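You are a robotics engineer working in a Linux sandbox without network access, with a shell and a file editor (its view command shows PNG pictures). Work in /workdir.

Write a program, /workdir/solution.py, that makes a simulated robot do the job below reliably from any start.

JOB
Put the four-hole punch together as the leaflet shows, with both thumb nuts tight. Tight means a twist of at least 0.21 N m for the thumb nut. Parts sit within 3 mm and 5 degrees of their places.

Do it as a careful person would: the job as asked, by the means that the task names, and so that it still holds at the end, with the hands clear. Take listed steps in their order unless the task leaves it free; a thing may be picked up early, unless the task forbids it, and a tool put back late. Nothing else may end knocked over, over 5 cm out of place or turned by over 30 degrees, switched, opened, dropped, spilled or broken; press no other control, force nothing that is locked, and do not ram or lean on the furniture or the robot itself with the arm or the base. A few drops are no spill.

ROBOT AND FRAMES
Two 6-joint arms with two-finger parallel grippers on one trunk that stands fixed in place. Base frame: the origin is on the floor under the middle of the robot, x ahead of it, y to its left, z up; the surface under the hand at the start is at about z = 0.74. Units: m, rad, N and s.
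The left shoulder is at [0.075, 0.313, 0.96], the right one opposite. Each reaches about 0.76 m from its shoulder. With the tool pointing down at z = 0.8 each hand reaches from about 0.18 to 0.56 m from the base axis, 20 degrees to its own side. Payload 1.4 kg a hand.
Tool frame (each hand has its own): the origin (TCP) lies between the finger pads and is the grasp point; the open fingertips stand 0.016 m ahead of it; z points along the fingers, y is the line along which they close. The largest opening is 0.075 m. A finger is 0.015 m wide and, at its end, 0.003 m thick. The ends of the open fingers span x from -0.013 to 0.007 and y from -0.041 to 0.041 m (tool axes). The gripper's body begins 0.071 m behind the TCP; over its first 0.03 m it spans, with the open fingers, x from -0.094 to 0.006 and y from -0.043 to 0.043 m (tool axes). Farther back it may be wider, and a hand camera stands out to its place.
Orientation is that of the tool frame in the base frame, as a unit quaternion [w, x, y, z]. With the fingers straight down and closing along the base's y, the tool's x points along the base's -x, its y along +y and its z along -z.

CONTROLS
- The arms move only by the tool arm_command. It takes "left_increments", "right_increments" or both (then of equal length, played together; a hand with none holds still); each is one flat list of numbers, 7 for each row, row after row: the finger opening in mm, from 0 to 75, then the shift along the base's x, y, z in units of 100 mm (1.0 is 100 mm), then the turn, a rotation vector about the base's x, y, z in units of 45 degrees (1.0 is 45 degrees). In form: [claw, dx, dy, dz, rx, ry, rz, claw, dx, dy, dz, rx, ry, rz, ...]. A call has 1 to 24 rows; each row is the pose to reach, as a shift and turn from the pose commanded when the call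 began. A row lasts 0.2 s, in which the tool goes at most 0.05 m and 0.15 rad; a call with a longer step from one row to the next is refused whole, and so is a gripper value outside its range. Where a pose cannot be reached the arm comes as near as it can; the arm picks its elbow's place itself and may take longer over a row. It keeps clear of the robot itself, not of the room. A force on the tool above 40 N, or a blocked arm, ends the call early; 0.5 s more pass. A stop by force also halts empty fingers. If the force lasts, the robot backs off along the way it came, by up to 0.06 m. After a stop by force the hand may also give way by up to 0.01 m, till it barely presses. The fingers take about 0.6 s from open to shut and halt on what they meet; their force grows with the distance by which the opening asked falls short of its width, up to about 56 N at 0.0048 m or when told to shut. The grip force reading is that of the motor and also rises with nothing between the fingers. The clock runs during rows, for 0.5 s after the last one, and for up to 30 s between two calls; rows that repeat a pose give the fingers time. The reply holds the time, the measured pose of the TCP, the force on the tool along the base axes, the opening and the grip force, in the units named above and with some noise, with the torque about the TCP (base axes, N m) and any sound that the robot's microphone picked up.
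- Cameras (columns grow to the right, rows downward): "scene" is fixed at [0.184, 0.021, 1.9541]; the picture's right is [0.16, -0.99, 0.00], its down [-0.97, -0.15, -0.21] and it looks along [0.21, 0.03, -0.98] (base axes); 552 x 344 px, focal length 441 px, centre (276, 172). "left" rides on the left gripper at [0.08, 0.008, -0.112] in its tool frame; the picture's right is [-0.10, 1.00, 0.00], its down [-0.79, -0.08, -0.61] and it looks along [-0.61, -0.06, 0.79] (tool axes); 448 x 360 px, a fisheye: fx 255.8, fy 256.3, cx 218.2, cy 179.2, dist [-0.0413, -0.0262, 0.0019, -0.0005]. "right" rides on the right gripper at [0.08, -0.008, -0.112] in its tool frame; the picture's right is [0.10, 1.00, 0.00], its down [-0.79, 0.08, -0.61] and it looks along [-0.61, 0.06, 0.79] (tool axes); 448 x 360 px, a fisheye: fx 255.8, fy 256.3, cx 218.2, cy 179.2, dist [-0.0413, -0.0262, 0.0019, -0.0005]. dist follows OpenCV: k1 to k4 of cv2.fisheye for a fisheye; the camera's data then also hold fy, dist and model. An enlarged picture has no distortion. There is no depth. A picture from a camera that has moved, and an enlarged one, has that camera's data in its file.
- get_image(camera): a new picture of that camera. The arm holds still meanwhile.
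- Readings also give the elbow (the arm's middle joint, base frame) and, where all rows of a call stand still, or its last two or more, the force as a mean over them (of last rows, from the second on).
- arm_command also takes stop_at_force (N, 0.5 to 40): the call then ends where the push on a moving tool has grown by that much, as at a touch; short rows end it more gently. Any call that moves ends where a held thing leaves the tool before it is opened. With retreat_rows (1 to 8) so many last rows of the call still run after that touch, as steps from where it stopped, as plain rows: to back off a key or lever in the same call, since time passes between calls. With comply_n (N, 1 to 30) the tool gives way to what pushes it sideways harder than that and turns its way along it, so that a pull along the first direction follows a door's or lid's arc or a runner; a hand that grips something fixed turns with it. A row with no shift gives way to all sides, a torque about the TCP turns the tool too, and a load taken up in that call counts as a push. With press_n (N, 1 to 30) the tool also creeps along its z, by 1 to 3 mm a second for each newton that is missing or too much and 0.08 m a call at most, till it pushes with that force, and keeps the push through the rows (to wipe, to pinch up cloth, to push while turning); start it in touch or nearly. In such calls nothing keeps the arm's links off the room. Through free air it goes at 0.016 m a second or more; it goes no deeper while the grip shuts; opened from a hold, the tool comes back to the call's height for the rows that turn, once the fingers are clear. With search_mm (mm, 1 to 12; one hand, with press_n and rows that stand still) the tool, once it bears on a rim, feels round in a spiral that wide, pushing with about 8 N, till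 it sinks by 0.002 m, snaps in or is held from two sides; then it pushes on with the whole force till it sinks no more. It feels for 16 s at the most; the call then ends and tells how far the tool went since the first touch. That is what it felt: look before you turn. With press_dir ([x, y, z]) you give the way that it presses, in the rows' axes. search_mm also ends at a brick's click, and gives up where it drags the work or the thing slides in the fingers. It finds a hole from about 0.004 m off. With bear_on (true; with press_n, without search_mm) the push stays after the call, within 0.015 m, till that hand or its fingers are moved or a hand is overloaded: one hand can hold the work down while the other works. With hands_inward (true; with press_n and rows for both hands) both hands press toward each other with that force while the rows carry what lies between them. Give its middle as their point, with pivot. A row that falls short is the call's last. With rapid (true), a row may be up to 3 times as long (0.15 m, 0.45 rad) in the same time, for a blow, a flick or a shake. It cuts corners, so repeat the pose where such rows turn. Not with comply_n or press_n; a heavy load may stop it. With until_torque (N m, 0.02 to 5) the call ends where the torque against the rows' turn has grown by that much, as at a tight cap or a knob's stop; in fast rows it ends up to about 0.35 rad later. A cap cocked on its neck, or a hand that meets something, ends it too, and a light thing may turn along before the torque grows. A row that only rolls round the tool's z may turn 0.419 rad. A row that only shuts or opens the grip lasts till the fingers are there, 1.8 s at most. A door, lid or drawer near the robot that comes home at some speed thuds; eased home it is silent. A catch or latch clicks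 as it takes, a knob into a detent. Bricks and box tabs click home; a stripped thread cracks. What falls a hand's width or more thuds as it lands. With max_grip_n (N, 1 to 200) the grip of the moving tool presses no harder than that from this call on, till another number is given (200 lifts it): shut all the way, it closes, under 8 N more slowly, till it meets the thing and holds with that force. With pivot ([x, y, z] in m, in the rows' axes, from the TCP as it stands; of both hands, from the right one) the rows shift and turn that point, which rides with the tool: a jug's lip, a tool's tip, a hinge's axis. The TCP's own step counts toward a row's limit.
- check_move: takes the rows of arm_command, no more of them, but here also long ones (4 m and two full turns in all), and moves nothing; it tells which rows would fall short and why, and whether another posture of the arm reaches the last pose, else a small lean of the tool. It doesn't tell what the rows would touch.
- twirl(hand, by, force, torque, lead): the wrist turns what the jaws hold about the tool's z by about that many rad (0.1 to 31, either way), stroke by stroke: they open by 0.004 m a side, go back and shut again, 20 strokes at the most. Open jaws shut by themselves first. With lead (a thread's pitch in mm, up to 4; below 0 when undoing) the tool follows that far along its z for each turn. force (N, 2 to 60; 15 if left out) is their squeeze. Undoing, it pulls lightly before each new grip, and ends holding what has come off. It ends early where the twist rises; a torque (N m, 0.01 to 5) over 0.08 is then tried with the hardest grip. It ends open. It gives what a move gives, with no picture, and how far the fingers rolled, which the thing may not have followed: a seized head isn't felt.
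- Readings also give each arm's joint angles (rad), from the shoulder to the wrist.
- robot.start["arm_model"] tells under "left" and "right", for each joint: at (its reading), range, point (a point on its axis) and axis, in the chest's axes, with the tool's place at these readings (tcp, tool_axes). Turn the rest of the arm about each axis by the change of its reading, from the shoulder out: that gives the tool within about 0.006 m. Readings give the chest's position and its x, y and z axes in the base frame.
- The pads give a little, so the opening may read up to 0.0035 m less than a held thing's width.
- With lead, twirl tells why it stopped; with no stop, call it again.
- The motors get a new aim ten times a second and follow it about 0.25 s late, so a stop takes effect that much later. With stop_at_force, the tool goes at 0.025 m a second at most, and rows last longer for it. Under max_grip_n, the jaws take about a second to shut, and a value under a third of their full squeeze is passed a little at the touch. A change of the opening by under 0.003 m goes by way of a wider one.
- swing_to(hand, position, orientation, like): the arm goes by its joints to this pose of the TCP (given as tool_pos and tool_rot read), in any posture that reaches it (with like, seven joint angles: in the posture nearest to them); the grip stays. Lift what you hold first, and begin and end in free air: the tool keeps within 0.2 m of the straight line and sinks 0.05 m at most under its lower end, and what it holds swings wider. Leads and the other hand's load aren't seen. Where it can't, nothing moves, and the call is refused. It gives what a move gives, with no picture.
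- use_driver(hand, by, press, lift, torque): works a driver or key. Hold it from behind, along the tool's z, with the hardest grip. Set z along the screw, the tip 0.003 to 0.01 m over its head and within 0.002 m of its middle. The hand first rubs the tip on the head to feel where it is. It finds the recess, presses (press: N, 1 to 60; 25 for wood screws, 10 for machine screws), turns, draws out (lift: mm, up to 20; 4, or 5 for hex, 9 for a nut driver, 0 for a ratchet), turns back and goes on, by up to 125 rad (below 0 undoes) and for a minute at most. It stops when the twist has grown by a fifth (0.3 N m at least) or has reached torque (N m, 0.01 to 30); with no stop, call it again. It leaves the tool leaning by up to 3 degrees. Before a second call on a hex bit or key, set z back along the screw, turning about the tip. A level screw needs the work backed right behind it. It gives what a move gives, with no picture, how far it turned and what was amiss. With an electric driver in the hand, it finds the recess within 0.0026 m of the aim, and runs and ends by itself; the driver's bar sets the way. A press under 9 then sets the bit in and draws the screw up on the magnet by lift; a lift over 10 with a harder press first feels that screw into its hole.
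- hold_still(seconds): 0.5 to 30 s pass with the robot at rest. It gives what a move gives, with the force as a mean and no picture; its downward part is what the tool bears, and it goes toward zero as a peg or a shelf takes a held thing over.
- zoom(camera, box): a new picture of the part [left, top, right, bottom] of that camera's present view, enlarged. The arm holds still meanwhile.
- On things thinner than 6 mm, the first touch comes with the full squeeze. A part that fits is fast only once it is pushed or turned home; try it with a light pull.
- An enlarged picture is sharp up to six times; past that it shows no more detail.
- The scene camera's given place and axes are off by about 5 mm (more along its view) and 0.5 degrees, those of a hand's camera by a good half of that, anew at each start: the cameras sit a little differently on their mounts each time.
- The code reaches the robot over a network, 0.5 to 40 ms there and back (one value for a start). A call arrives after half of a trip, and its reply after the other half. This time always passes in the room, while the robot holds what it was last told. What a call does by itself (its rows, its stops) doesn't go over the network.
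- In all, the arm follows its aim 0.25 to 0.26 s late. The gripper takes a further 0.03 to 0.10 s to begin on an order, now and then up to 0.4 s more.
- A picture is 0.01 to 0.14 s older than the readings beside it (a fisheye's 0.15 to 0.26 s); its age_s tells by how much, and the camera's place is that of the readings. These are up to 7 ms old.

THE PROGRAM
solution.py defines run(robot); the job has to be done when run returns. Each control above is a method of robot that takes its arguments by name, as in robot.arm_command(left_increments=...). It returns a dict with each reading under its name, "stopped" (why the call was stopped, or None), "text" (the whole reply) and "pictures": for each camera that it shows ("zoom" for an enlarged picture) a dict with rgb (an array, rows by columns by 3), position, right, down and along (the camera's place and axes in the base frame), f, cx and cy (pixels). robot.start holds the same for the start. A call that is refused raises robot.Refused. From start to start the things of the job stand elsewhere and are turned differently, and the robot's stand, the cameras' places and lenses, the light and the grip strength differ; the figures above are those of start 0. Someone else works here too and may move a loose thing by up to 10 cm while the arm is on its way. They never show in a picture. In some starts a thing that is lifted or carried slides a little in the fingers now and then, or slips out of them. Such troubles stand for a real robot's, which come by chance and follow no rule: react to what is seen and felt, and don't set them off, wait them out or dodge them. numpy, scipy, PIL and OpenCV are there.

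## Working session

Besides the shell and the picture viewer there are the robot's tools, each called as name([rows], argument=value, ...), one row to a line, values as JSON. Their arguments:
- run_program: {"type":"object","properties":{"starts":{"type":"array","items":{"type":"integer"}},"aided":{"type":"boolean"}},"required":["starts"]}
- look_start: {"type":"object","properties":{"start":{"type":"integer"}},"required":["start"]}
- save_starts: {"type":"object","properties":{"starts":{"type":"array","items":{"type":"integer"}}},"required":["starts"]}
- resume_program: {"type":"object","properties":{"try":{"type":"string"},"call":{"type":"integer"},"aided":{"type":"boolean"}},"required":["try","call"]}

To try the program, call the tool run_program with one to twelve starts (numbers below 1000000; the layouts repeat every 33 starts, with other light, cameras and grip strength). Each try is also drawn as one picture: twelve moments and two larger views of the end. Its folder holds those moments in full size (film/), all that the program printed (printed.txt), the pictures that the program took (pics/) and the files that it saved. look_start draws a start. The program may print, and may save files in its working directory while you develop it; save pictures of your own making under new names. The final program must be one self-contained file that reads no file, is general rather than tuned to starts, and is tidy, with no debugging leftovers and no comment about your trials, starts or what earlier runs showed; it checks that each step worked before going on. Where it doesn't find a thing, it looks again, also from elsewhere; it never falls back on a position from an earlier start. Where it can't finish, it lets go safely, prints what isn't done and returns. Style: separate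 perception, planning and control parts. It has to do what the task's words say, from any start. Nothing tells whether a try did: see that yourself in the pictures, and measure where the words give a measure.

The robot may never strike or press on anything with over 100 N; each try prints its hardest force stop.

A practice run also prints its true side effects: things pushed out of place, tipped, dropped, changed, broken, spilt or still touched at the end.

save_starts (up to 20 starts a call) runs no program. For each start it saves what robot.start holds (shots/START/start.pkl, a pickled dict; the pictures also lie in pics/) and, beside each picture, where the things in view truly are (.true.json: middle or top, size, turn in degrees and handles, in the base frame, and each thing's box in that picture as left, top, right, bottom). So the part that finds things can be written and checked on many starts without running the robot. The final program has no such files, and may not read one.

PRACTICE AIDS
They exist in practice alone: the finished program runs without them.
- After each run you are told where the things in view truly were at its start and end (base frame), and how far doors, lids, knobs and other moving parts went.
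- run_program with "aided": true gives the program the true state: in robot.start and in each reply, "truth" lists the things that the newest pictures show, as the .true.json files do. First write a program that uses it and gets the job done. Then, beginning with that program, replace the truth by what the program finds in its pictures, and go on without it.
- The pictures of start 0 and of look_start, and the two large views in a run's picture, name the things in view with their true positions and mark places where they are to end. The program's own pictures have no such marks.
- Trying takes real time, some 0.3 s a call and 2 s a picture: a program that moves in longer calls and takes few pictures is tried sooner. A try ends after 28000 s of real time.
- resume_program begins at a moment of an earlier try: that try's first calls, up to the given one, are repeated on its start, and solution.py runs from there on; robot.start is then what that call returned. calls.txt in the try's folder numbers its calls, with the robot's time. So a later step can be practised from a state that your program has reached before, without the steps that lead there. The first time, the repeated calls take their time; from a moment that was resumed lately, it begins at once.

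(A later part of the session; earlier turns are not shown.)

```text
At 1603 s: a pin is seen on its seat.
At 1654 s: a pin is seen on its seat.
At 1697 s: a handle bar is seen on its seat.
The punch is put together, and both thumb nuts are tight.

start 45: the program ran to its end; ended at 1364 s after 787 calls; force stops 0; side effects: none; picture: runs/044_start45/film.png
truly, at the start (base frame, m): punch base middle [0.456, -0.001, 0.773], turned -92.0 degrees; punch die middle [0.376, 0.533, 0.748], turned -15.0 degrees; return spring middle [0.369, 0.466, 0.753], turned -47.0 degrees; punch pin middle [0.565, -0.478, 0.764], turned 82.0 degrees; punch die middle [0.435, 0.34, 0.755], turned 21.0 degrees; return spring middle [0.435, 0.391, 0.759], turned -144.0 degrees; punch pin middle [0.311, -0.502, 0.764], turned -170.0 degrees; punch die middle [0.572, 0.466, 0.748], turned -102.0 degrees; return spring middle [0.646, 0.317, 0.753], turned 81.0 degrees; punch pin middle [0.606, -0.08, 0.764], turned 92.0 degrees; punch die middle [0.605, 0.139, 0.748], turned 3.0 degrees; return spring middle [0.514, 0.3, 0.753], turned 18.0 degrees; punch pin middle [0.604, -0.028, 0.764], turned -87.0 degrees; spacer collar middle [0.631, 0.078, 0.746], turned 41.0 degrees; spacer collar middle [0.293, 0.419, 0.746], turned 64.0 degrees; paper bed middle [0.529, 0.241, 0.749], turned 1.0 degrees
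truly, at the end (base frame, m): punch base middle [0.456, -0.001, 0.773], turned -92.0 degrees; punch die middle [0.47, 0.038, 0.759], turned -122.0 degrees; return spring middle [0.473, 0.118, 0.806], turned -179.0 degrees; punch pin middle [0.467, -0.041, 0.806], turned 133.0 degrees; punch die middle [0.473, 0.119, 0.759], turned -33.0 degrees; return spring middle [0.469, -0.04, 0.806], turned 136.0 degrees; punch pin middle [0.465, -0.122, 0.806], turned -107.0 degrees; punch die middle [0.467, -0.042, 0.759], turned -157.0 degrees; return spring middle [0.465, -0.122, 0.806], turned 31.0 degrees; punch pin middle [0.47, 0.039, 0.806], turned 97.0 degrees; punch die middle [0.465, -0.121, 0.759], turned -28.0 degrees; return spring middle [0.47, 0.038, 0.806], turned -14.0 degrees; punch pin middle [0.473, 0.119, 0.806], turned -96.0 degrees; spacer collar middle [0.464, -0.16, 0.774], turned 45.0 degrees; spacer collar middle [0.475, 0.157, 0.774], turned -107.0 degrees; paper bed middle [0.462, -0.002, 0.767], turned -92.0 degrees
At 135 s: a die is seen on its seat.
At 187 s: a die is seen on its seat.
At 224 s: a die is seen on its seat.
At 270 s: a die is seen on its seat.
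At 333 s: a paper bed is seen on its seat.
At 343 s: the collar lies differently.
At 352 s: the collar lies differently.
At 411 s: a collar is seen on its seat.
At 463 s: a collar is seen on its seat.
At 515 s: a guide bar is seen on its seat.
The twist on a thumb nut has risen to 0.48 N m after 5.2 turns.
At 693 s: a thumb nut is seen on its seat.
The twist on a thumb nut has risen to 0.46 N m after 5.9 turns.
At 926 s: a thumb nut is seen on its seat.
At 977 s: a spring is seen on its seat.
At 1012 s: a spring is seen on its seat.
At 1090 s: a spring is seen on its seat.
At 1143 s: a spring is seen on its seat.
At 1191 s: a pin is seen on its seat.
At 1234 s: a pin is seen on its seat.
At 1275 s: a pin is seen on its seat.
At 1316 s: a pin is seen on its seat.
At 1359 s: a handle bar is seen on its seat.
The punch is put together, and both thumb nuts are tight.

start 47: the program ran to its end; ended at 1517 s after 901 calls; force stops 0; side effects: none; picture: runs/044_start47/film.png
truly, at the start (base frame, m): punch base middle [0.371, 0.055, 0.773], turned -92.0 degrees; punch die middle [0.234, 0.359, 0.748], turned -70.0 degrees; return spring middle [0.454, 0.183, 0.753], turned 2.0 degrees; punch pin middle [0.445, -0.395, 0.77], turned -11.0 degrees; punch die middle [0.512, 0.11, 0.748], turned -169.0 degrees; return spring middle [0.18, 0.438, 0.753], turned -101.0 degrees; punch pin middle [0.511, -0.259, 0.764], turned 116.0 degrees; punch die middle [0.499, 0.22, 0.748], turned -163.0 degrees; return spring middle [0.652, 0.41, 0.753], turned 145.0 degrees; punch pin middle [0.51, -0.034, 0.764], turned 90.0 degrees; punch die middle [0.441, 0.342, 0.748], turned -122.0 degrees; return spring middle [0.23, 0.418, 0.753], turned -71.0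 degrees; punch pin middle [0.323, -0.448, 0.764], turned -78.0 degrees; spacer collar middle [0.258, 0.116, 0.746], turned 17.0 degrees; spacer collar middle [0.362, 0.494, 0.746], turned -66.0 degrees; paper bed middle [0.38, 0.288, 0.749], turned 0.0 degrees
truly, at the end (base frame, m): punch base middle [0.371, 0.055, 0.773], turned -92.0 degrees; punch die middle [0.382, 0.015, 0.759], turned 151.0 degrees; return spring middle [0.388, 0.173, 0.806], turned -6.0 degrees; punch pin middle [0.383, 0.013, 0.806], turned 10.0 degrees; punch die middle [0.38, -0.065, 0.759], turned -10.0 degrees; return spring middle [0.384, 0.013, 0.806], turned 51.0 degrees; punch pin middle [0.386, 0.093, 0.806], turned 161.0 degrees; punch die middle [0.385, 0.094, 0.759], turned -41.0 degrees; return spring middle [0.381, -0.066, 0.806], turned 87.0 degrees; punch pin middle [0.388, 0.173, 0.806], turned 105.0 degrees; punch die middle [0.387, 0.174, 0.759], turned 136.0 degrees; return spring middle [0.385, 0.093, 0.806], turned 139.0 degrees; punch pin middle [0.381, -0.067, 0.806], turned -85.0 degrees; spacer collar middle [0.388, 0.213, 0.774], turned 55.0 degrees; spacer collar middle [0.38, -0.104, 0.774], turned -159.0 degrees; paper bed middle [0.377, 0.054, 0.767], turned -91.0 degrees
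At 119 s: a die is seen on its seat.
At 162 s: a die is seen on its seat.
At 214 s: a die is seen on its seat.
At 267 s: a die is seen on its seat.
At 354 s: a paper bed is seen on its seat.
At 392 s: a collar is seen on its seat.
At 448 s: a collar is seen on its seat.
At 507 s: a guide bar is seen on its seat.
The twist on a thumb nut has risen to 0.50 N m after 5.2 turns.
At 684 s: a thumb nut is seen on its seat.
The twist on a thumb nut has risen to 0.44 N m after 6.0 turns.
At 1036 s: a thumb nut is seen on its seat.
At 1083 s: a spring is seen on its seat.
At 1136 s: a spring is seen on its seat.
At 1182 s: a spring is seen on its seat.
At 1220 s: a spring is seen on its seat.
At 1267 s: a pin is seen on its seat.
At 1308 s: a pin is seen on its seat.
At 1361 s: a pin is seen on its seat.
At 1411 s: a pin is seen on its seat.
At 1511 s: a handle bar is seen on its seat.
The punch is put together, and both thumb nuts are tight.

start 48: the program ran to its end; ended at 1981 s after 1237 calls; force stops 0; side effects: none; picture: runs/044_start48/film.png
truly, at the start (base frame, m): punch base middle [0.469, -0.061, 0.773], turned -89.0 degrees; punch die middle [0.287, 0.368, 0.748], turned -116.0 degrees; return spring middle [0.636, 0.019, 0.753], turned 118.0 degrees; punch pin middle [0.429, -0.385, 0.764], turned -114.0 degrees; punch die middle [0.595, -0.037, 0.748], turned 0.0 degrees; return spring middle [0.382, 0.237, 0.753], turned 177.0 degrees; punch pin middle [0.293, -0.146, 0.764], turned 112.0 degrees; punch die middle [0.547, 0.422, 0.748], turned 113.0 degrees; return spring middle [0.679, 0.247, 0.753], turned 131.0 degrees; punch pin middle [0.612, -0.213, 0.764], turned -174.0 degrees; punch die middle [0.507, 0.244, 0.748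], turned -1.0 degrees; return spring middle [0.664, 0.318, 0.753], turned -142.0 degrees; punch pin middle [0.642, -0.44, 0.764], turned 44.0 degrees; spacer collar middle [0.389, 0.424, 0.746], turned 101.0 degrees; spacer collar middle [0.317, 0.063, 0.746], turned -177.0 degrees; paper bed middle [0.444, 0.179, 0.749], turned 1.0 degrees
truly, at the end (base frame, m): punch base middle [0.469, -0.06, 0.773], turned -89.0 degrees; punch die middle [0.479, 0.06, 0.759], turned 83.0 degrees; return spring middle [0.486, -0.182, 0.806], turned 123.0 degrees; punch pin middle [0.483, -0.1, 0.806], turned 134.0 degrees; punch die middle [0.485, -0.18, 0.759], turned -29.0 degrees; return spring middle [0.478, 0.06, 0.806], turned 55.0 degrees; punch pin middle [0.485, -0.18, 0.806], turned -1.0 degrees; punch die middle [0.482, -0.1, 0.759], turned 62.0 degrees; return spring middle [0.484, -0.102, 0.806], turned 91.0 degrees; punch pin middle [0.479, 0.06, 0.806], turned -120.0 degrees; punch die middle [0.48, -0.02, 0.759], turned -29.0 degrees; return spring middle [0.481, -0.019, 0.806], turned -177.0 degrees; punch pin middle [0.481, -0.02, 0.806], turned 145.0 degrees; spacer collar middle [0.485, -0.219, 0.774], turned 72.0 degrees; spacer collar middle [0.479, 0.098, 0.774], turned -158.0 degrees; paper bed middle [0.475, -0.061, 0.767], turned -88.0 degrees
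At 120 s: a die is seen on its seat.
At 154 s: a die is seen on its seat.
At 204 s: a die is seen on its seat.
At 254 s: a die is seen on its seat.
At 323 s: a paper bed is seen on its seat.
At 359 s: a collar is seen on its seat.
At 414 s: a collar is seen on its seat.
At 474 s: a guide bar is seen on its seat.
The twist on a thumb nut has risen to 0.48 N m after 6.8 turns.
At 868 s: a thumb nut is seen on its seat.
At 908 s: the thumb nut lies differently.
The twist on a thumb nut has risen to 0.46 N m after 6.3 turns.
At 1369 s: a thumb nut is seen on its seat.
At 1418 s: a spring is seen on its seat.
At 1472 s: a spring is seen on its seat.
At 1520 s: a spring is seen on its seat.
At 1556 s: a spring is seen on its seat.
At 1607 s: a pin is seen on its seat.
At 1655 s: a pin is seen on its seat.
At 1745 s: the pin doesn't go into its seat.
At 1794 s: a spring is seen on its seat.
At 1799 s: a spring is seen on its seat.
At 1859 s: a pin is seen on its seat.
At 1934 s: a pin is seen on its seat.
At 1976 s: a handle bar is seen on its seat.
The punch is put together, and both thumb nuts are tight.

start 149: the program ran to its end; ended at 2138 s after 1254 calls; force stops 0; side effects: none; picture: runs/044_start149/film.png
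truly, at the start (base frame, m): punch base middle [0.346, 0.054, 0.773], turned -98.0 degrees; punch die middle [0.612, 0.347, 0.748], turned -118.0 degrees; return spring middle [0.483, 0.345, 0.753], turned -110.0 degrees; punch pin middle [0.352, -0.377, 0.77], turned -126.0 degrees; punch die middle [0.319, 0.535, 0.748], turned -172.0 degrees; return spring middle [0.485, 0.557, 0.753], turned -133.0 degrees; punch pin middle [0.477, -0.324, 0.77], turned -175.0 degrees; punch die middle [0.458, 0.095, 0.748], turned 65.0 degrees; return spring middle [0.597, 0.134, 0.753], turned -17.0 degrees; punch pin middle [0.316, -0.436, 0.764], turned -106.0 degrees; punch die middle [0.605, 0.094, 0.748], turned -39.0 degrees; return spring middle [0.319, 0.483, 0.753], turned -151.0 degrees; punch pin middle [0.55, -0.404, 0.764], turned -60.0 degrees; spacer collar middle [0.785, 0.346, 0.746], turned -164.0 degrees; spacer collar middle [0.713, 0.364, 0.746], turned -26.0 degrees; paper bed middle [0.452, 0.289, 0.749], turned 0.0 degrees
truly, at the end (base frame, m): punch base middle [0.346, 0.054, 0.773], turned -98.0 degrees; punch die middle [0.353, 0.013, 0.759], turned -167.0 degrees; return spring middle [0.365, 0.093, 0.806], turned -146.0 degrees; punch pin middle [0.354, 0.014, 0.806], turned -45.0 degrees; punch die middle [0.374, 0.172, 0.759], turned 113.0 degrees; return spring middle [0.355, 0.014, 0.806], turned 152.0 degrees; punch pin middle [0.364, 0.093, 0.806], turned -144.0 degrees; punch die middle [0.364, 0.093, 0.759], turned 135.0 degrees; return spring middle [0.343, -0.066, 0.806], turned -79.0 degrees; punch pin middle [0.343, -0.065, 0.806], turned -137.0 degrees; punch die middle [0.343, -0.066, 0.759], turned -65.0 degrees; return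 spring middle [0.376, 0.172, 0.806], turned 146.0 degrees; punch pin middle [0.375, 0.173, 0.806], turned -16.0 degrees; spacer collar middle [0.38, 0.209, 0.774], turned 121.0 degrees; spacer collar middle [0.338, -0.104, 0.774], turned -111.0 degrees; paper bed middle [0.352, 0.053, 0.767], turned -98.0 degrees
At 118 s: a die is seen on its seat.
At 154 s: a die is seen on its seat.
At 192 s: a die is seen on its seat.
At 232 s: a die is seen on its seat.
At 295 s: a paper bed is seen on its seat.
At 342 s: a collar is seen on its seat.
At 442 s: a collar is seen on its seat.
At 494 s: a guide bar is seen on its seat.
The twist on a thumb nut has risen to 0.47 N m after 5.3 turns.
At 680 s: a thumb nut is seen on its seat.
The twist on a thumb nut has risen to 0.44 N m after 5.3 turns.
At 900 s: a thumb nut is seen on its seat.
At 948 s: a spring is seen on its seat.
At 985 s: a spring is seen on its seat.
At 1025 s: a spring is seen on its seat.
At 1075 s: a spring is seen on its seat.
At 1124 s: a pin is seen on its seat.
At 1167 s: a pin is seen on its seat.
At 1223 s: a pin is seen on its seat.
At 1267 s: a pin is seen on its seat.
At 1272 s: the handle bar lies differently.
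At 1506 s: the handle bar doesn't go into its seat.
At 1563 s: a pin is seen on its seat.
At 1568 s: a pin is seen on its seat.
At 1573 s: a pin is seen on its seat.
At 1578 s: a pin is seen on its seat.
At 1819 s: the handle bar doesn't go into its seat.
At 1876 s: a pin is seen on its seat.
At 1881 s: a pin is seen on its seat.
At 1886 s: a pin is seen on its seat.
At 1891 s: a pin is seen on its seat.
At 2133 s: a handle bar is seen on its seat.
The punch is put together, and both thumb nuts are tight.

start 51: the program ran to its end; ended at 1684 s after 1034 calls; force stops 0; side effects: none; picture: runs/044_start51/film.png
truly, at the start (base frame, m): punch base middle [0.465, -0.08, 0.773], turned -90.0 degrees; punch die middle [0.658, -0.041, 0.748], turned 78.0 degrees; return spring middle [0.548, 0.135, 0.753], turned -59.0 degrees; punch pin middle [0.629, -0.433, 0.764], turned -97.0 degrees; punch die middle [0.52, 0.445, 0.748], turned -39.0 degrees; return spring middle [0.476, 0.25, 0.747], turned 169.0 degrees; punch pin middle [0.65, -0.106, 0.764], turned -23.0 degrees; punch die middle [0.441, 0.45, 0.748], turned 2.0 degrees; return spring middle [0.629, 0.106, 0.753], turned -111.0 degrees; punch pin middle [0.566, -0.21, 0.764], turned -49.0 degrees; punch die middle [0.455, 0.359, 0.754], turned 10.0 degrees; return spring middle [0.416, 0.398, 0.753], turned -126.0 degrees; punch pin middle [0.64, -0.189, 0.764], turned -140.0 degrees; spacer collar middle [0.617, 0.328, 0.75], turned -119.0 degrees; spacer collar middle [0.625, 0.055, 0.746], turned 41.0 degrees; paper bed middle [0.453, 0.195, 0.749], turned 0.0 degrees
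truly, at the end (base frame, m): punch base middle [0.465, -0.08, 0.773], turned -90.0 degrees; punch die middle [0.477, -0.201, 0.759], turned 60.0 degrees; return spring middle [0.479, -0.04, 0.806], turned -78.0 degrees; punch pin middle [0.478, -0.12, 0.806], turned -53.0 degrees; punch die middle [0.478, -0.121, 0.759], turned -106.0 degrees; return spring middle [0.478, -0.201, 0.806], turned 173.0 degrees; punch pin middle [0.479, 0.04, 0.806], turned -16.0 degrees; punch die middle [0.477, -0.04, 0.759], turned -65.0 degrees; return spring middle [0.477, -0.121, 0.806], turned -134.0 degrees; punch pin middle [0.478, -0.2, 0.806], turned -42.0 degrees; punch die middle [0.477, 0.04, 0.759], turned 170.0 degrees; return spring middle [0.478, 0.039, 0.806], turned -178.0 degrees; punch pin middle [0.478, -0.039, 0.806], turned -133.0 degrees; spacer collar middle [0.478, -0.239, 0.774], turned 160.0 degrees; spacer collar middle [0.477, 0.078, 0.774], turned 36.0 degrees; paper bed middle [0.47, -0.081, 0.767], turned -90.0 degrees
At 126 s: a die is seen on its seat.
At 178 s: a die is seen on its seat.
At 219 s: a die is seen on its seat.
At 278 s: a die is seen on its seat.
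At 348 s: a paper bed is seen on its seat.
At 399 s: a collar is seen on its seat.
At 474 s: a collar is seen on its seat.
At 519 s: a guide bar is seen on its seat.
The twist on a thumb nut has risen to 0.57 N m after 6.0 turns.
At 867 s: a thumb nut is seen on its seat.
At 910 s: the thumb nut lies differently.
At 917 s: the thumb nut lies differently.
The twist on a thumb nut has risen to 0.54 N m after 5.8 turns.
At 1190 s: a thumb nut is seen on its seat.
At 1240 s: a spring is seen on its seat.
At 1286 s: a spring is seen on its seat.
At 1333 s: a spring is seen on its seat.
At 1453 s: a spring is seen on its seat.
At 1506 s: a pin is seen on its seat.
At 1551 s: a pin is seen on its seat.
At 1595 s: a pin is seen on its seat.
At 1638 s: a pin is seen on its seat.
At 1679 s: a handle bar is seen on its seat.
The punch is put together, and both thumb nuts are tight.
```

```bash
cd /workdir && ls runs | tail -15 && wc -l src/*.py && cat dev/ev.sh && du -sh runs
```

```text
043_start55
043_start57
043_start61
044_start149
044_start35
044_start36
044_start37
044_start38
044_start39
044_start40
044_start42
044_start45
044_start47
044_start48
044_start51
   201 src/a_geometry.py
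   321 src/b_shapes.py
   342 src/c_vision.py
   160 src/d_calib.py
   514 src/e_scene.py
   228 src/e_vclose.py
   379 src/f_plan.py
   243 src/g_arm.py
   186 src/h_scene.py
   479 src/i_handling.py
   187 src/j_nuts.py
   176 src/y_job.py
    18 src/z_run.py
  3434 total
#!/bin/bash
# ev.sh RUN START : condensed events
grep -E "PICK|SETBACK|SEATED|FAILED|DESYNC|stopped in|END" /workdir/runs/$1_start$2/log.txt | sed 's/reply arm_command.*stopped in/STOP/; s/; the commanded.*//' | cut -c1-150 | awk '{k=$4$5$6$7$8$9$10; if (k!=p) print; p=k}' | grep -v "SEATED" 
4.9G	runs
```

```bash
cd /workdir && dev/ev.sh 044 38 | head -120
```

```text
   67   19  108 PICK die left [281.3 408.1 750.9] tilt 0 cost 1.0 pitch 0 elbow 2.04 final
  140   21  138 PICK die left [490.9 573.7 751.1] tilt 0 cost 1.9 pitch 0 elbow 0.78 final
  285   22  203 SETBACK the die doesn't go into its seat
  334   24  262 PICK die right [326.    0.  748.5] tilt 0 cost 1.3 pitch 0 elbow 1.36 final
  391   25  289 PICK die left [690.  252.6 748.8] tilt 0 cost 7.0 pitch 38 elbow 0.55 final
  434   27  313 PICK die left [668.7  84.  749.1] tilt 0 cost 8.5 pitch 45 elbow 0.72 final
  446   30  321 SETBACK the die has gone from its place
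  539   46  424 PICK die left [696.   27.8 748.5] tilt 0 cost -12.6 pitch 50 elbow 0.53 rake
  570   48  439 PICK die left [632.2  40.3 753.5] tilt 0 cost 6.8 pitch 38 elbow 0.58 final
  578   49  443 SETBACK the die lies differently
  586   50  446 PICK die left [641.7  47.4 749.2] tilt 91 cost -17.7 pitch 35 elbow 0.65 rake
  614   53  460 PICK die left [605.1  62.1 749.2] tilt 91 cost 17.7 pitch 31 elbow 0.79 relay
  651   55  478 PICK die right [320.  -40.  749.1] tilt 90 cost 10.5 pitch 30 elbow 1.22 relay
  674   56  489   STOP row 19 (right hand): the held thing left the tool
  674   56  489 SETBACK the right arm was stopped: stopped in row 19 (right hand): the held thing left the tool
  685   56  494 DESYNC [ 3.   2.2  0.8  0.1  1.1 -1.1] [-1.4  0.3  1.1  1.5  0.   0. ] [-1.4  0.3  1.1  1.5  0.   0. ]
  686   56  495 PICK die left [311.  205.9 748.5] tilt 0 cost 1.7 pitch 0 elbow 1.92 final
  696   57  503 SETBACK the die lies differently
  700   57  506 PICK die left [301.4 164.5 748.5] tilt 0 cost 1.7 pitch 0 elbow 1.99 final
  711   60  514 SETBACK the die lies differently
  716   60  517 PICK die left [308.2 160.4 748.5] tilt 0 cost 1.7 pitch 0 elbow 1.95 final
  730   62  524 SETBACK the fingers missed the die
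  764   64  576 PICK die left [268.3 162.1 748.8] tilt 0 cost 1.8 pitch 0 elbow 2.00 final
  770   65  580 SETBACK the die lies differently
  780   66  584 PICK die right [269.6 162.7 752.6] tilt 89 cost 10.4 pitch 38 elbow 1.21 relay
  795   66  592 SETBACK the fingers missed the die
  881   86  696 SETBACK no die is within reach
  992  116  797 PICK die left [367.  542.  748.5] tilt 0 cost 1.8 pitch 0 elbow 1.42 final
 1003  128  805 SETBACK the die has gone from its place
 1045  139  857 PICK die left [381.5 753.4 751.8] tilt 152 cost 17.5 pitch 44 elbow 1.40 relay
 1066  141  865 SETBACK the die has gone from its place
 1150  169  967 SETBACK no die is within reach
 1239  193 1066 PICK die left [378.4 744.8 757. ] tilt 152 cost 18.0 pitch 50 elbow 0.93 relay
 1264  193 1073 SETBACK the fingers missed the die
 1320  210 1126 PICK die right [ 466.6 -133.1  749.1] tilt 53 cost 17.9 pitch 41 elbow 2.06 final
 1330  212 1134 SETBACK the die has gone from its place
 1375  218 1187 PICK die left [429.8 229.1 749.4] tilt 48 cost -9.4 pitch 0 elbow 1.42 rake
 1386  220 1195 SETBACK the die lies differently
 1390  221 1198 PICK die left [441.  293.8 759. ] tilt 180 cost 22.0 pitch 53 elbow 1.90 relay
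 1405  225 1206 SETBACK the die has gone from its place
 1487  250 1308 SETBACK no die is within reach
 1589  270 1409 PICK die left [322.2 743.6 756.7] tilt 152 cost 17.6 pitch 50 elbow 1.64 relay
 1598  271 1417 SETBACK the die has gone from its place
 1632  282 1469 SETBACK no die is within reach
 1755  304 1600 FAILED call cap
 1758  305 1601 END peak 249
```

```bash
cd /workdir && cat src/i_handling.py
```

```text
from h_scene import *  #DBG


# =============================================================================
# The job: taking a part up and fitting it
# =============================================================================

@dataclass(frozen=True)
class Step:
    """A step of the leaflet: where along the base its parts go, and how high their lower faces then lie.

    A part first meets its seat at the depth above that.  If it doesn't go over the studs, its seat is
    shallow, and it first touches a face beside it: so far along and across the punch, and so high.
    """

    kind: Kind
    spots: tuple
    level: float
    depth: float
    beside: tuple = ()

    def seat(self, base, spot):
        """A seat's pose, given the pose of the base."""
        return base @ shift([spot * MM, 0, self.level])


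STEPS = (Step(DIE, HOLES, 11 * MM, 7 * MM, (13, 0, 7)),
         Step(BED, (0,), 18 * MM, 48 * MM),
         Step(COLLAR, STUDS, 28 * MM, 38 * MM),
         Step(GUIDE, (0,), 40 * MM, 26 * MM),
         Step(NUT, STUDS, 56 * MM, 10 * MM),
         Step(SPRING, HOLES, 53 * MM, 3 * MM, (11, 0, 3)),
         Step(PIN, HOLES, 42 * MM, 11 * MM, (21, 0, 14)),
         Step(HANDLE, (0,), 85 * MM, 6 * MM, (0, 7, 6)))


class Missing(Setback):
    """A part isn't where it was thought to be."""


class Misfit(Setback):
    """The punch isn't where it was thought to be, or doesn't take a part."""


class Handling:
    """One arm's dealings with one part, from taking it up to letting it go."""

    def __init__(self, scene, arm, thing):
        self.scene, self.arm, self.thing, self.kind = scene, arm, thing, thing.kind
        self.others = scene.besides(thing)
        self.relief = Relief(self.others)
        self.held, self.source, self.jolts = None, None, arm.jolts

    @property
    def carried(self):
        """The held part where it now is."""
        return Thing(self.kind, self.arm.tool @ self.held.place)

    @property
    def holding(self):
        return self.arm.grip == 0 and -6 * MM < self.arm.opening - self.kind.width < 1.5 * MM

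    def opening_at(self, tool):
        return opening_for(self.arm.model, self.relief, tool, self.kind)

    def approach(self, tool):
        """Look at the part on the way down to a tool pose, and return that pose for where the part truly is."""
        arm, thing = self.arm, self.thing
        width = 75 * MM if self.kind.small else 0.4
        arm.travel(above(tool, 0.1), Relief(self.scene.things), grip=OPEN)
        shots = [arm.look(thing.middle, width)]
        hover = next(height for height in np.arange(HOVER, 0.11, 0.01) if height > 0.09 or Relief(
            self.scene.things).room(arm.model, above(tool, height)[None], OPEN)[0] > 2 * MM)
        arm.glide(above(tool, hover), 0.12)
        shots.append(arm.look(thing.middle, width))
        keep('pre', shots, kind=self.kind.name, place=thing.place)  #DBG
        place = (small_part_closely if self.kind.small else bar_closely)(views_of(shots), thing, self.others)
        show('pre', views_of(shots), [Thing(self.kind, thing.place if place is None else place)])  #DBG
        if place is None and self.scene.doubts(thing):
            return tool
        middle = thing.middle
        if place is None:
            if not (self.kind.small and self.look_around(tool)):
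                raise Missing(f"the {self.kind.name} has gone from its place", thing)
            self.scene.vacated.append(middle)
        else:
            motion = place @ inverse(thing.place)
            log(' delta', twist_between(thing.place, place) * 1e3, truth_near(Thing(self.kind, place)))  #DBG
            thing.place = place
            if np.linalg.norm(turn_vector(motion)) < 0.2 and np.linalg.norm(thing.middle - middle) < 12 * MM:
                return motion @ tool
        raise Setback(f"the {self.kind.name} lies differently")

    def look_around(self, tool):
        """Look for a small part that may have got a little way from a tool pose; True if it is found."""
        arm, thing = self.arm, self.thing
        arm.pause(1.0)
        shots = [arm.look(thing.middle, 0.2)]
        arm.glide(above(tool, 0.11))
        shots.append(arm.look(thing.middle, 0.24))
        keep('around', shots, kind=self.kind.name, place=thing.place, things=[(t.kind.name, t.place, t.seated) for t in self.others]); DBG['n'] += 1  #DBG
        for part in find_small_parts(shots, self.others, {self.kind: 1}, self.scene.chances()):
            log(' around', (part.middle - thing.middle) * 1e3, 'tilt %.0f' % np.degrees(part.tilt), truth_near(part))  #DBG
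            thing.place = part.place
            return True
        return False

    def is_on_thread(self):
        """Whether the gripped part is a thumb nut that has already taken on its stud."""
        middle = carry(inverse(self.scene.base.place), self.carried.middle)
        near = np.hypot(abs(middle[0]) - max(STUDS) * MM, middle[1]) < 30 * MM
        return self.kind is NUT and near and self.arm.is_held_back()

    def take(self, tool):
        """Grip the part and lift it; False if it is fast on its thread and is left there."""
        arm = self.arm
        opening = self.opening_at(tool)
        tool = self.approach(tool)
        arm.glide(above(tool, 25 * MM), settle=True, grip=opening)
        arm.land(tool, 0.05)
        arm.set_grip(0)
        log(' closed', arm.opening, arm.reading('gripper_force'), 'miss', twist_between(arm.tool, tool) * 1e3)  #DBG
        if not self.holding:
            raise Missing(f"the fingers missed the {self.kind.name}", self.thing)
        self.held, self.source = Thing(self.kind, inverse(arm.tool) @ self.thing.place), arm.tool
        self.held.place[1, 3] -= self.held.bulk[1]
        if self.is_on_thread():
            self.let_go()
            return False
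        arm.burden = self.kind.weight
        arm.rise(30 * MM)
        self.look_in_hand(first=True)
        return True

    def rake(self, stroke):
        """Draw the part along with the shut fingertips, and see how far it has come."""
        arm = self.arm
        tool = self.approach(stroke.tool)
        arm.set_grip(0)
        arm.glide(above(tool, 15 * MM), settle=True)
        arm.land(tool, 0.03, stroke.press)
        log(' down', twist_between(arm.goal, arm.tool) * 1e3, arm.reading('wrist_force'), 'press', stroke.press)  #DBG
        arm.trace(shift(np.outer(np.linspace(0, 1, 21)[1:], stroke.way)) @ tool, -stroke.press * UP)
        log(' raked', stroke.way * 1e3, twist_between(arm.goal, arm.tool) * 1e3, arm.reading('wrist_force'))  #DBG
        self.thing.place = shift(stroke.way - 6 * MM * unit(stroke.way)) @ self.thing.place
        tool = shift(-3 * MM * unit(stroke.way)) @ arm.goal
        arm.land(raised(tool, 12 * MM))
        arm.rise(HOVER, grip=OPEN)
        if self.kind.small:
            self.look_around(tool)

    def look_in_hand(self, first=False):
        """See how the part sits in the fingers; a bar is seen too roughly to tell that it has moved a little."""
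        if not self.holding:
            raise Setback(f"the {self.kind.name} has slipped from the fingers")
        width = 2.2 * max(self.kind.width, 0.6 * self.kind.shape.height) + 10 * MM if self.kind.small else 0.3
        shot = self.arm.look(self.carried.middle, width)
        keep('held', [shot], kind=self.kind.name, place=self.held.place)  #DBG
        fit = pose_in_hand(shot, self.held)
        log(' held', self.held.middle * 1e3, twist_between(self.held.place, fit.place) * 1e3, '%.2f' % fit.share, truth_near(Thing(self.kind, shot.tool @ fit.place)))  #DBG
        moved = np.linalg.norm(main_axis(Thing(self.kind, fit.place)) - main_axis(self.held), axis=1).max()
        if fit.share > 0.4 and (first or self.kind.small or moved > 4 * MM):
            self.held.place = fit.place

    def tool_for(self, station):
        cost, tool = setting_down(self.arm.model, self.relief, self.held, station)
        if np.isinf(cost):
            raise Setback(f"the {self.kind.name} can't be put down as it is held")
        return tool

    def bring(self, tool):
        """Carry the part to a tool pose."""
        self.arm.travel(tool, self.relief, self.held, settle=not self.kind.small)
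        if not self.kind.small:
            self.arm.balance()

    def let_go(self):
        self.thing.place, self.held = self.carried.place, None
        self.arm.release(self.opening_at(self.arm.goal))
        self.arm.rise(HOVER)

    def put_aside(self, station):
        """Set the part down on the table."""
        self.bring(raised(self.tool_for(station), 25 * MM))
        self.look_in_hand()
        tool = self.tool_for(station)
        self.arm.glide(raised(tool, 8 * MM), settle=self.kind is PIN)
        self.arm.land(raised(tool, -3 * MM), 0.025, 1.0)
        self.let_go()
        self.thing.place = min(station.place @ symmetries(self.kind),
                               key=lambda place: np.linalg.norm(twist_between(place, self.thing.place)))

    def put_back(self):
        """Set the part down where it was taken up."""
        self.bring(raised(self.source, 25 * MM))
        self.arm.land(self.source, 0.02)
        self.let_go()

    def give_up(self):
        """Put the part on the table if it is still held, or leave it if it won't come; then lift the empty hand."""
        arm = self.arm
        if self.held and self.holding:
            if arm.jolts - self.jolts > 1 or self.is_on_thread():
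                self.let_go()
                return
            arm.rise(max(0, TABLE + 95 * MM - self.carried.corners[:, 2].min()), 0.04)
            self.look_in_hand()
            station = Planner([arm.model], self.thing, self.others, self.scene.bare).way_out(arm.model, self.held)
            if station:
                self.put_aside(station)
            else:
                self.put_back()
            return
        if self.held:
            log(' lost at', self.carried.middle * 1e3, 'from', self.thing.middle * 1e3, 'opening', arm.opening)  #DBG
            self.thing.place, self.held = resting(self.carried, self.others), None
        arm.release(min(OPEN, max(arm.grip, self.kind.width + 8 * MM)))
        arm.rise(max(0, TABLE + 0.13 - arm.goal[2, 3]))


class Checking:
    """One arm looks at the punch, and at a part that belongs on one of its seats."""

    def __init__(self, scene, arm, thing, step, spot):
        self.scene, self.arm, self.thing, self.step, self.spot = scene, arm, thing, step, spot
        self.kind = step.kind
        self.punch = as_one([part for part in scene.punch if part is not thing])

    @property
    def seat(self):
        return self.step.seat(self.punch.place, self.spot)

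    def look_at_punch(self, point, width, reach, part):
        """See where the punch lies from here, behind a part; return the shot, or None if the punch isn't seen."""
        shot = self.arm.look(point, width)
        keep('ref', [shot], kind=self.kind.name, place=self.punch.place, hiding=[(part.kind.name, part.place)], seated=part.seated, punch=[(t.kind.name, t.place) for t in self.scene.punch if t is not self.thing])  #DBG
        fit = locate_with(shot.views(), self.punch, part, reach)
        show('ref', shot.views(), [Thing(self.punch.kind, fit.place), part], '%.2f' % fit.share)  #DBG
        log(' ref %.2f %.0f' % (fit.share, fit.length * 1e3), twist_between(self.seat, self.step.seat(fit.place, self.spot)) * 1e3)  #DBG
        if fit.share < 0.45:
            return None
        self.punch.place = fit.place
        return shot

    def view_from_here(self):
        """The views of the seat, with their cameras placed in the punch's frame."""
        part = Thing(self.kind, self.seat, seated=True)
        shot = self.look_at_punch(part.middle, 0.14 if self.kind.small else 0.4, 7 * MM, part)
        return [view.moved(inverse(self.punch.place)) for view in shot.views()] if shot else []

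    def next_lookout(self, views):
        eyes = [carry(self.punch.place, view.eye) for view in views]
        return lookout(self.arm.model, Relief(self.scene.things), self.arm.goal, Thing(self.kind, self.seat),
                       self.seat[:3, 1], eyes)

    def part_in(self, views):
        """The part as the views show it in the punch's frame, whether it sits, and how well it is seen."""
        seated = Thing(self.kind, self.step.seat(pose(), self.spot))
        heights = np.arange(-28 * MM if self.kind is PIN else 0, self.step.depth + 3 * MM, 2 * MM)
        fit = on_or_off_seat(views, seated, [Thing(self.punch.kind, pose())], heights)
        part = Thing(self.kind, fit.place)
        dump('done%04d' % (DBG['n'] + 1), dict(views=[(v.rgb, v.focal, v.centre, v.camera, v.masked) for v in views], kind=self.kind.name, spot=self.spot, punch=[(t.kind.name, inverse(self.scene.base.place) @ t.place) for t in self.scene.punch if t is not self.thing], truth=DBG['robot'].truth)); n = show('done', views, [part], '%.2f' % fit.share)  #DBG
        log(' done', self.kind.name, n, len(views), '%.2f' % fit.share, twist_between(seated.place, fit.place) * 1e3, sits_like(part, seated), truth_near(Thing(self.kind, self.punch.place @ fit.place)))  #DBG
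        return part, sits_like(part, seated), fit.share

    def check(self, views):
        """Make sure that the part lies on its seat, by views from two sides, and from a third if in doubt."""
        part, sits, share = None, False, 0.0
        for _ in range(3):
            cost, tool = self.next_lookout(views)
            if np.isfinite(cost):
                self.arm.travel(tool, Relief(self.scene.things), grip=OPEN)
                views = views + self.view_from_here()
            if len(views) > 1:
                part, sits, share = self.part_in(views)
                if len(views) > 2 or (sits and share > 0.57):
                    break
        if not views:
            raise Misfit("the punch isn't seen")
        if share < 0.4:
            raise Missing(f"the {self.kind.name} isn't seen on its seat", self.thing)
        if sits:
            return
        self.thing.place = self.punch.place @ part.place
        raise Setback(f"the {self.kind.name} doesn't sit right")


class Fitting(Checking):
    """Brings a held part onto its seat."""

    # For each try: by how much the aim lies farther from the camera, and the radius, push and drag of the rubbing.
    TRIES = ((0, 5 * MM, 3.0, 1.5), (2 * MM, 6 * MM, 3.5, 2.2), (-2 * MM, 4 * MM, 3.0, 0.8),
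             (-3 * MM, 8 * MM, 3.5, 2.0), (3 * MM, 7 * MM, 4.5, 3.5))
    HANDLE_TRIES = tuple((farther * MM, 4 * MM, 3.0, 1.5) for farther in (-1.5, 2.5, -5.5, 6.5, -9.5, 0, 11, -14, -3))
    PLAY = 1.5 * MM
    SPRING_TOP = 37 * MM

    def __init__(self, handling, step, spot):
        super().__init__(handling.scene, handling.arm, handling.thing, step, spot)
        self.handling = handling
        self.on_studs = not step.beside

    @property
    def clear(self):
        """The height over the seat at which the part is clear of everything."""
        return self.SPRING_TOP + 6 * MM if self.kind is PIN else self.step.depth

    @property
    def inside(self):
        """The height over the seat below which the part has surely found its way in."""
        return self.step.depth - 8 * MM if self.on_studs else 0.6 * self.step.depth

    @property
    def sight_line(self):
        return unit(self.seat[:3, 3] - (self.arm.goal @ self.arm.model.mount)[:3, 3])

    @property
    def away(self):
        """The level direction away from the camera; for a bar, along its length."""
        along = self.seat[:3, 0] * np.sign(self.seat[:3, 0] @ self.sight_line)
        return unit(self.sight_line * [1, 1, 0]) if self.kind.small else along

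    def find_punch(self, point, width):
        """Look for the punch with the part in hand, more widely if need be."""
        for scale in (1, 2):
            if self.look_at_punch(point, scale * width, scale * 7 * MM, self.handling.carried):
                return
            self.arm.pause(1.0)
        raise Misfit("the punch isn't seen")

    def seated_pose(self, now):
        """The part's pose on its seat that takes the least turn from a present one."""
        if not self.kind.small:
            return min(self.seat @ symmetries(self.kind), key=lambda place: np.abs(twist_between(place, now)).sum())
        flipped = now[2, 2] < 0
        upright = rotation_onto(now[:3, 2], -UP if flipped else UP) @ now[:3, :3]
        return pose(upright, self.seat[:3, 3] + flipped * self.kind.shape.height * UP)

    def tool(self):
        """The tool pose that puts the part on its seat."""
        held = self.handling.held.place
        return self.seated_pose(self.arm.goal @ held) @ inverse(held)

    def heights(self, part):
        """How far the part's two ends are above its seat, in the order of the studs."""
        ends = part.shape.middle + np.outer(STUDS, [not self.kind.small, 0, 0]) * MM
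        ends = carry(inverse(self.seat) @ part.place, ends)
        return ends[ends[:, 0].argsort(), 2] - part.shape.middle[2]

    def gaps(self):
        """How far the held part's ends still are above its seat; a bar may have swung in the fingers."""
        if not (self.kind.small and self.handling.holding):
            self.handling.look_in_hand()
        log('  gap', self.heights(self.handling.carried) * 1e3, rel(self.arm, self.tool(), self.handling.held), self.arm.reading('wrist_force'))  #DBG
        return self.heights(self.handling.carried)

    def to_one_side(self, tool, along, across):
        """A tool pose shifted along and across the punch, to the side with more room; inward if both have it."""
        ways = np.outer([-1, 1] if self.spot > 0 else [1, -1], self.seat[:3, :2] @ [along, across])
        return roomiest(self.arm.model, self.handling.relief, shift(ways) @ tool, self.handling.held)

    def arrive(self):
        """Bring the part over its seat; a bar, which would hide it, stops beside it first."""
        handling, seat = self.handling, self.seat
        hover = raised(handling.tool_for(Station(seat)), self.clear + 20 * MM)
        if self.kind.small:
            handling.bring(hover)
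            return
        aside = self.to_one_side(hover, 0, 0.1)
        handling.bring(aside)
        self.find_punch(seat[:3, 3] + 0.1 * (aside - hover)[:3, 3], 0.3)
        self.arm.glide(raised(self.tool(), self.clear + 15 * MM), 0.12)

    def line_up(self):
        """See how the part is held and where its seat is; a bar hides too much for more than a small correction."""
        self.handling.look_in_hand()
        point, before = self.seat[:3, 3] + self.step.depth * UP, self.punch.place
        if self.kind.small:
            self.find_punch(point, 0.16)
        elif self.kind is GUIDE:
            self.look_at_punch(point, 0.3, 2 * MM, self.handling.carried)
            if np.linalg.norm((self.punch.place - before)[:3, 3]) > 3 * MM:
                self.punch.place = before

    def beside_seat(self):
        """The tool pose at which the part would touch a face beside its seat, and that face's height."""
        along, across, height = np.multiply(self.step.beside, MM)
        return self.to_one_side(raised(self.tool(), height), along, across), height

    def sound(self):
        """Touch the face beside the seat with the part, and put the seat where that shows it to be.

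        A single picture errs mostly along its line of sight, so the seat moves partly along that.
        """
        arm, (touch, height) = self.arm, self.beside_seat()
        above = max(self.clear, height) - height + 9 * MM
        arm.follow(np.concatenate([line(arm.goal, raised(touch, above)),
                                   line(raised(touch, above), raised(touch, 8 * MM))]), 0.08)
        for beyond in (6 * MM, 11 * MM, 15 * MM):
            arm.land(raised(touch, -beyond), 0.025)
            misses = self.gaps() - height
            if misses.mean() > 3.5 * MM - beyond:
                break
        else:
            raise Misfit(f"the {self.kind.name} finds nothing beside its seat")
        arm.glide(raised(touch, misses.mean() + above))
        ray = self.sight_line
        slide = (misses.mean() + self.PLAY) * ray[2] / (ray[2] ** 2 + 0.8) * ray[:2] * self.kind.small
        log('  sound', misses * 1e3, 'ray', ray * 100, 'slide', slide * 1e3)  #DBG
        lean = np.clip(-np.diff(misses)[0] / np.ptp(STUDS) / MM, -0.015, 0.015) * self.seat[:3, 1]
        motion = twisted(self.seat, np.r_[lean, slide, misses.mean()]) @ inverse(self.seat)
        self.punch.place = motion @ self.punch.place

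    def below(self, height):
        """The tool pose straight under or over the present one that has the part so high over its seat."""
        tool, held = self.tool(), self.handling.held
        drift = self.handling.carried.middle - carry(tool @ held.place, held.shape.middle)
        return shift(np.r_[0.8 * drift[:2], height]) @ tool

    def sink(self):
        """Follow the part down for as long as it goes, and return the heights of its ends.

        Where it catches on the way down its studs, it is in turn rubbed lightly and wiggled ever more widely.
        """
        gaps, stalls, stuck = self.gaps(), 0, 0
        stride = 16 * MM if self.kind.small else 9 * MM
        lowest = -9 * MM if self.kind is PIN else -3 * MM
        while lowest + 5 * MM < (top := gaps.max()) < self.step.depth - 3 * MM:
            if stuck % 2:
                self.arm.feel(self.below(gaps.mean()), self.handling.carried.middle, 3 * MM, 1.0, 2.0,
                              0 if self.kind.small else 0.015, rows=23)
            goal = self.below(max(top - stride, lowest))
            if self.on_studs:
                self.arm.wiggle(goal, (2 + 0.8 * stuck) * MM, 0.5, 23 if stuck else 0)
            else:
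                self.arm.land(goal, 0.03, 0.5)
            gaps = self.gaps()
            stuck = stuck + 1 if top - gaps.max() < 3 * MM else 0
            stalls += stuck > 0
            if stuck and not (self.on_studs and 5 * MM < gaps.max() < self.inside and stalls < 8 and stuck < 5):
                break
        return gaps

    def find_way_in(self, farther, radius, press, drag):
        """Lower the part, and rub it about if it doesn't drop in at once; True once it is in its seat."""
        arm, depth = self.arm, self.step.depth
        home = shift(farther * self.away) @ self.tool()
        arm.glide(raised(home, self.clear + 6 * MM), settle=True)
        log('  settled', rel(arm, self.tool(), self.handling.held))  #DBG
        if self.kind is PIN:
            radius *= 0.6
            arm.land(raised(home, self.SPRING_TOP - 7 * MM), 0.02)
            if self.gaps().max() > self.SPRING_TOP - 3.5 * MM:
                return False
        arm.land(raised(home, depth - 7 * MM), 0.025, 0.5)
        gaps = self.sink()
        if (top := gaps.max()) > self.inside:
            touch = raised(home, np.clip(top, depth - 6 * MM, depth + 6 * MM) if self.on_studs else depth)
            arm.feel(touch, self.handling.carried.middle, radius, press, drag, 0 if self.kind.small else 0.03)
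            arm.land(self.below(min(top, depth + 6 * MM) - 7 * MM), 0.02, 0.5)
            gaps = self.sink()
        if self.kind is PIN and gaps.mean() < -5.5 * MM:
            raise Misfit("the pin finds no spring to rest on")
        return gaps.mean() < (6.5 * MM if self.on_studs else self.inside)

    def fit(self):
        for attempt, way in enumerate(self.HANDLE_TRIES if self.kind is HANDLE else self.TRIES):
            afresh = attempt == 0 if self.kind.small else attempt % 3 == 0
            if afresh:
                self.arrive()
            self.line_up()
            if not self.on_studs and (afresh or self.kind.small):
                self.sound()
            if self.find_way_in(*way):
                self.handling.let_go()
                return
            self.arm.glide(self.below(self.clear + 20 * MM))
        self.arm.model.failures.append(self.tool())
        raise Misfit(f"the {self.kind.name} doesn't go into its seat")
```

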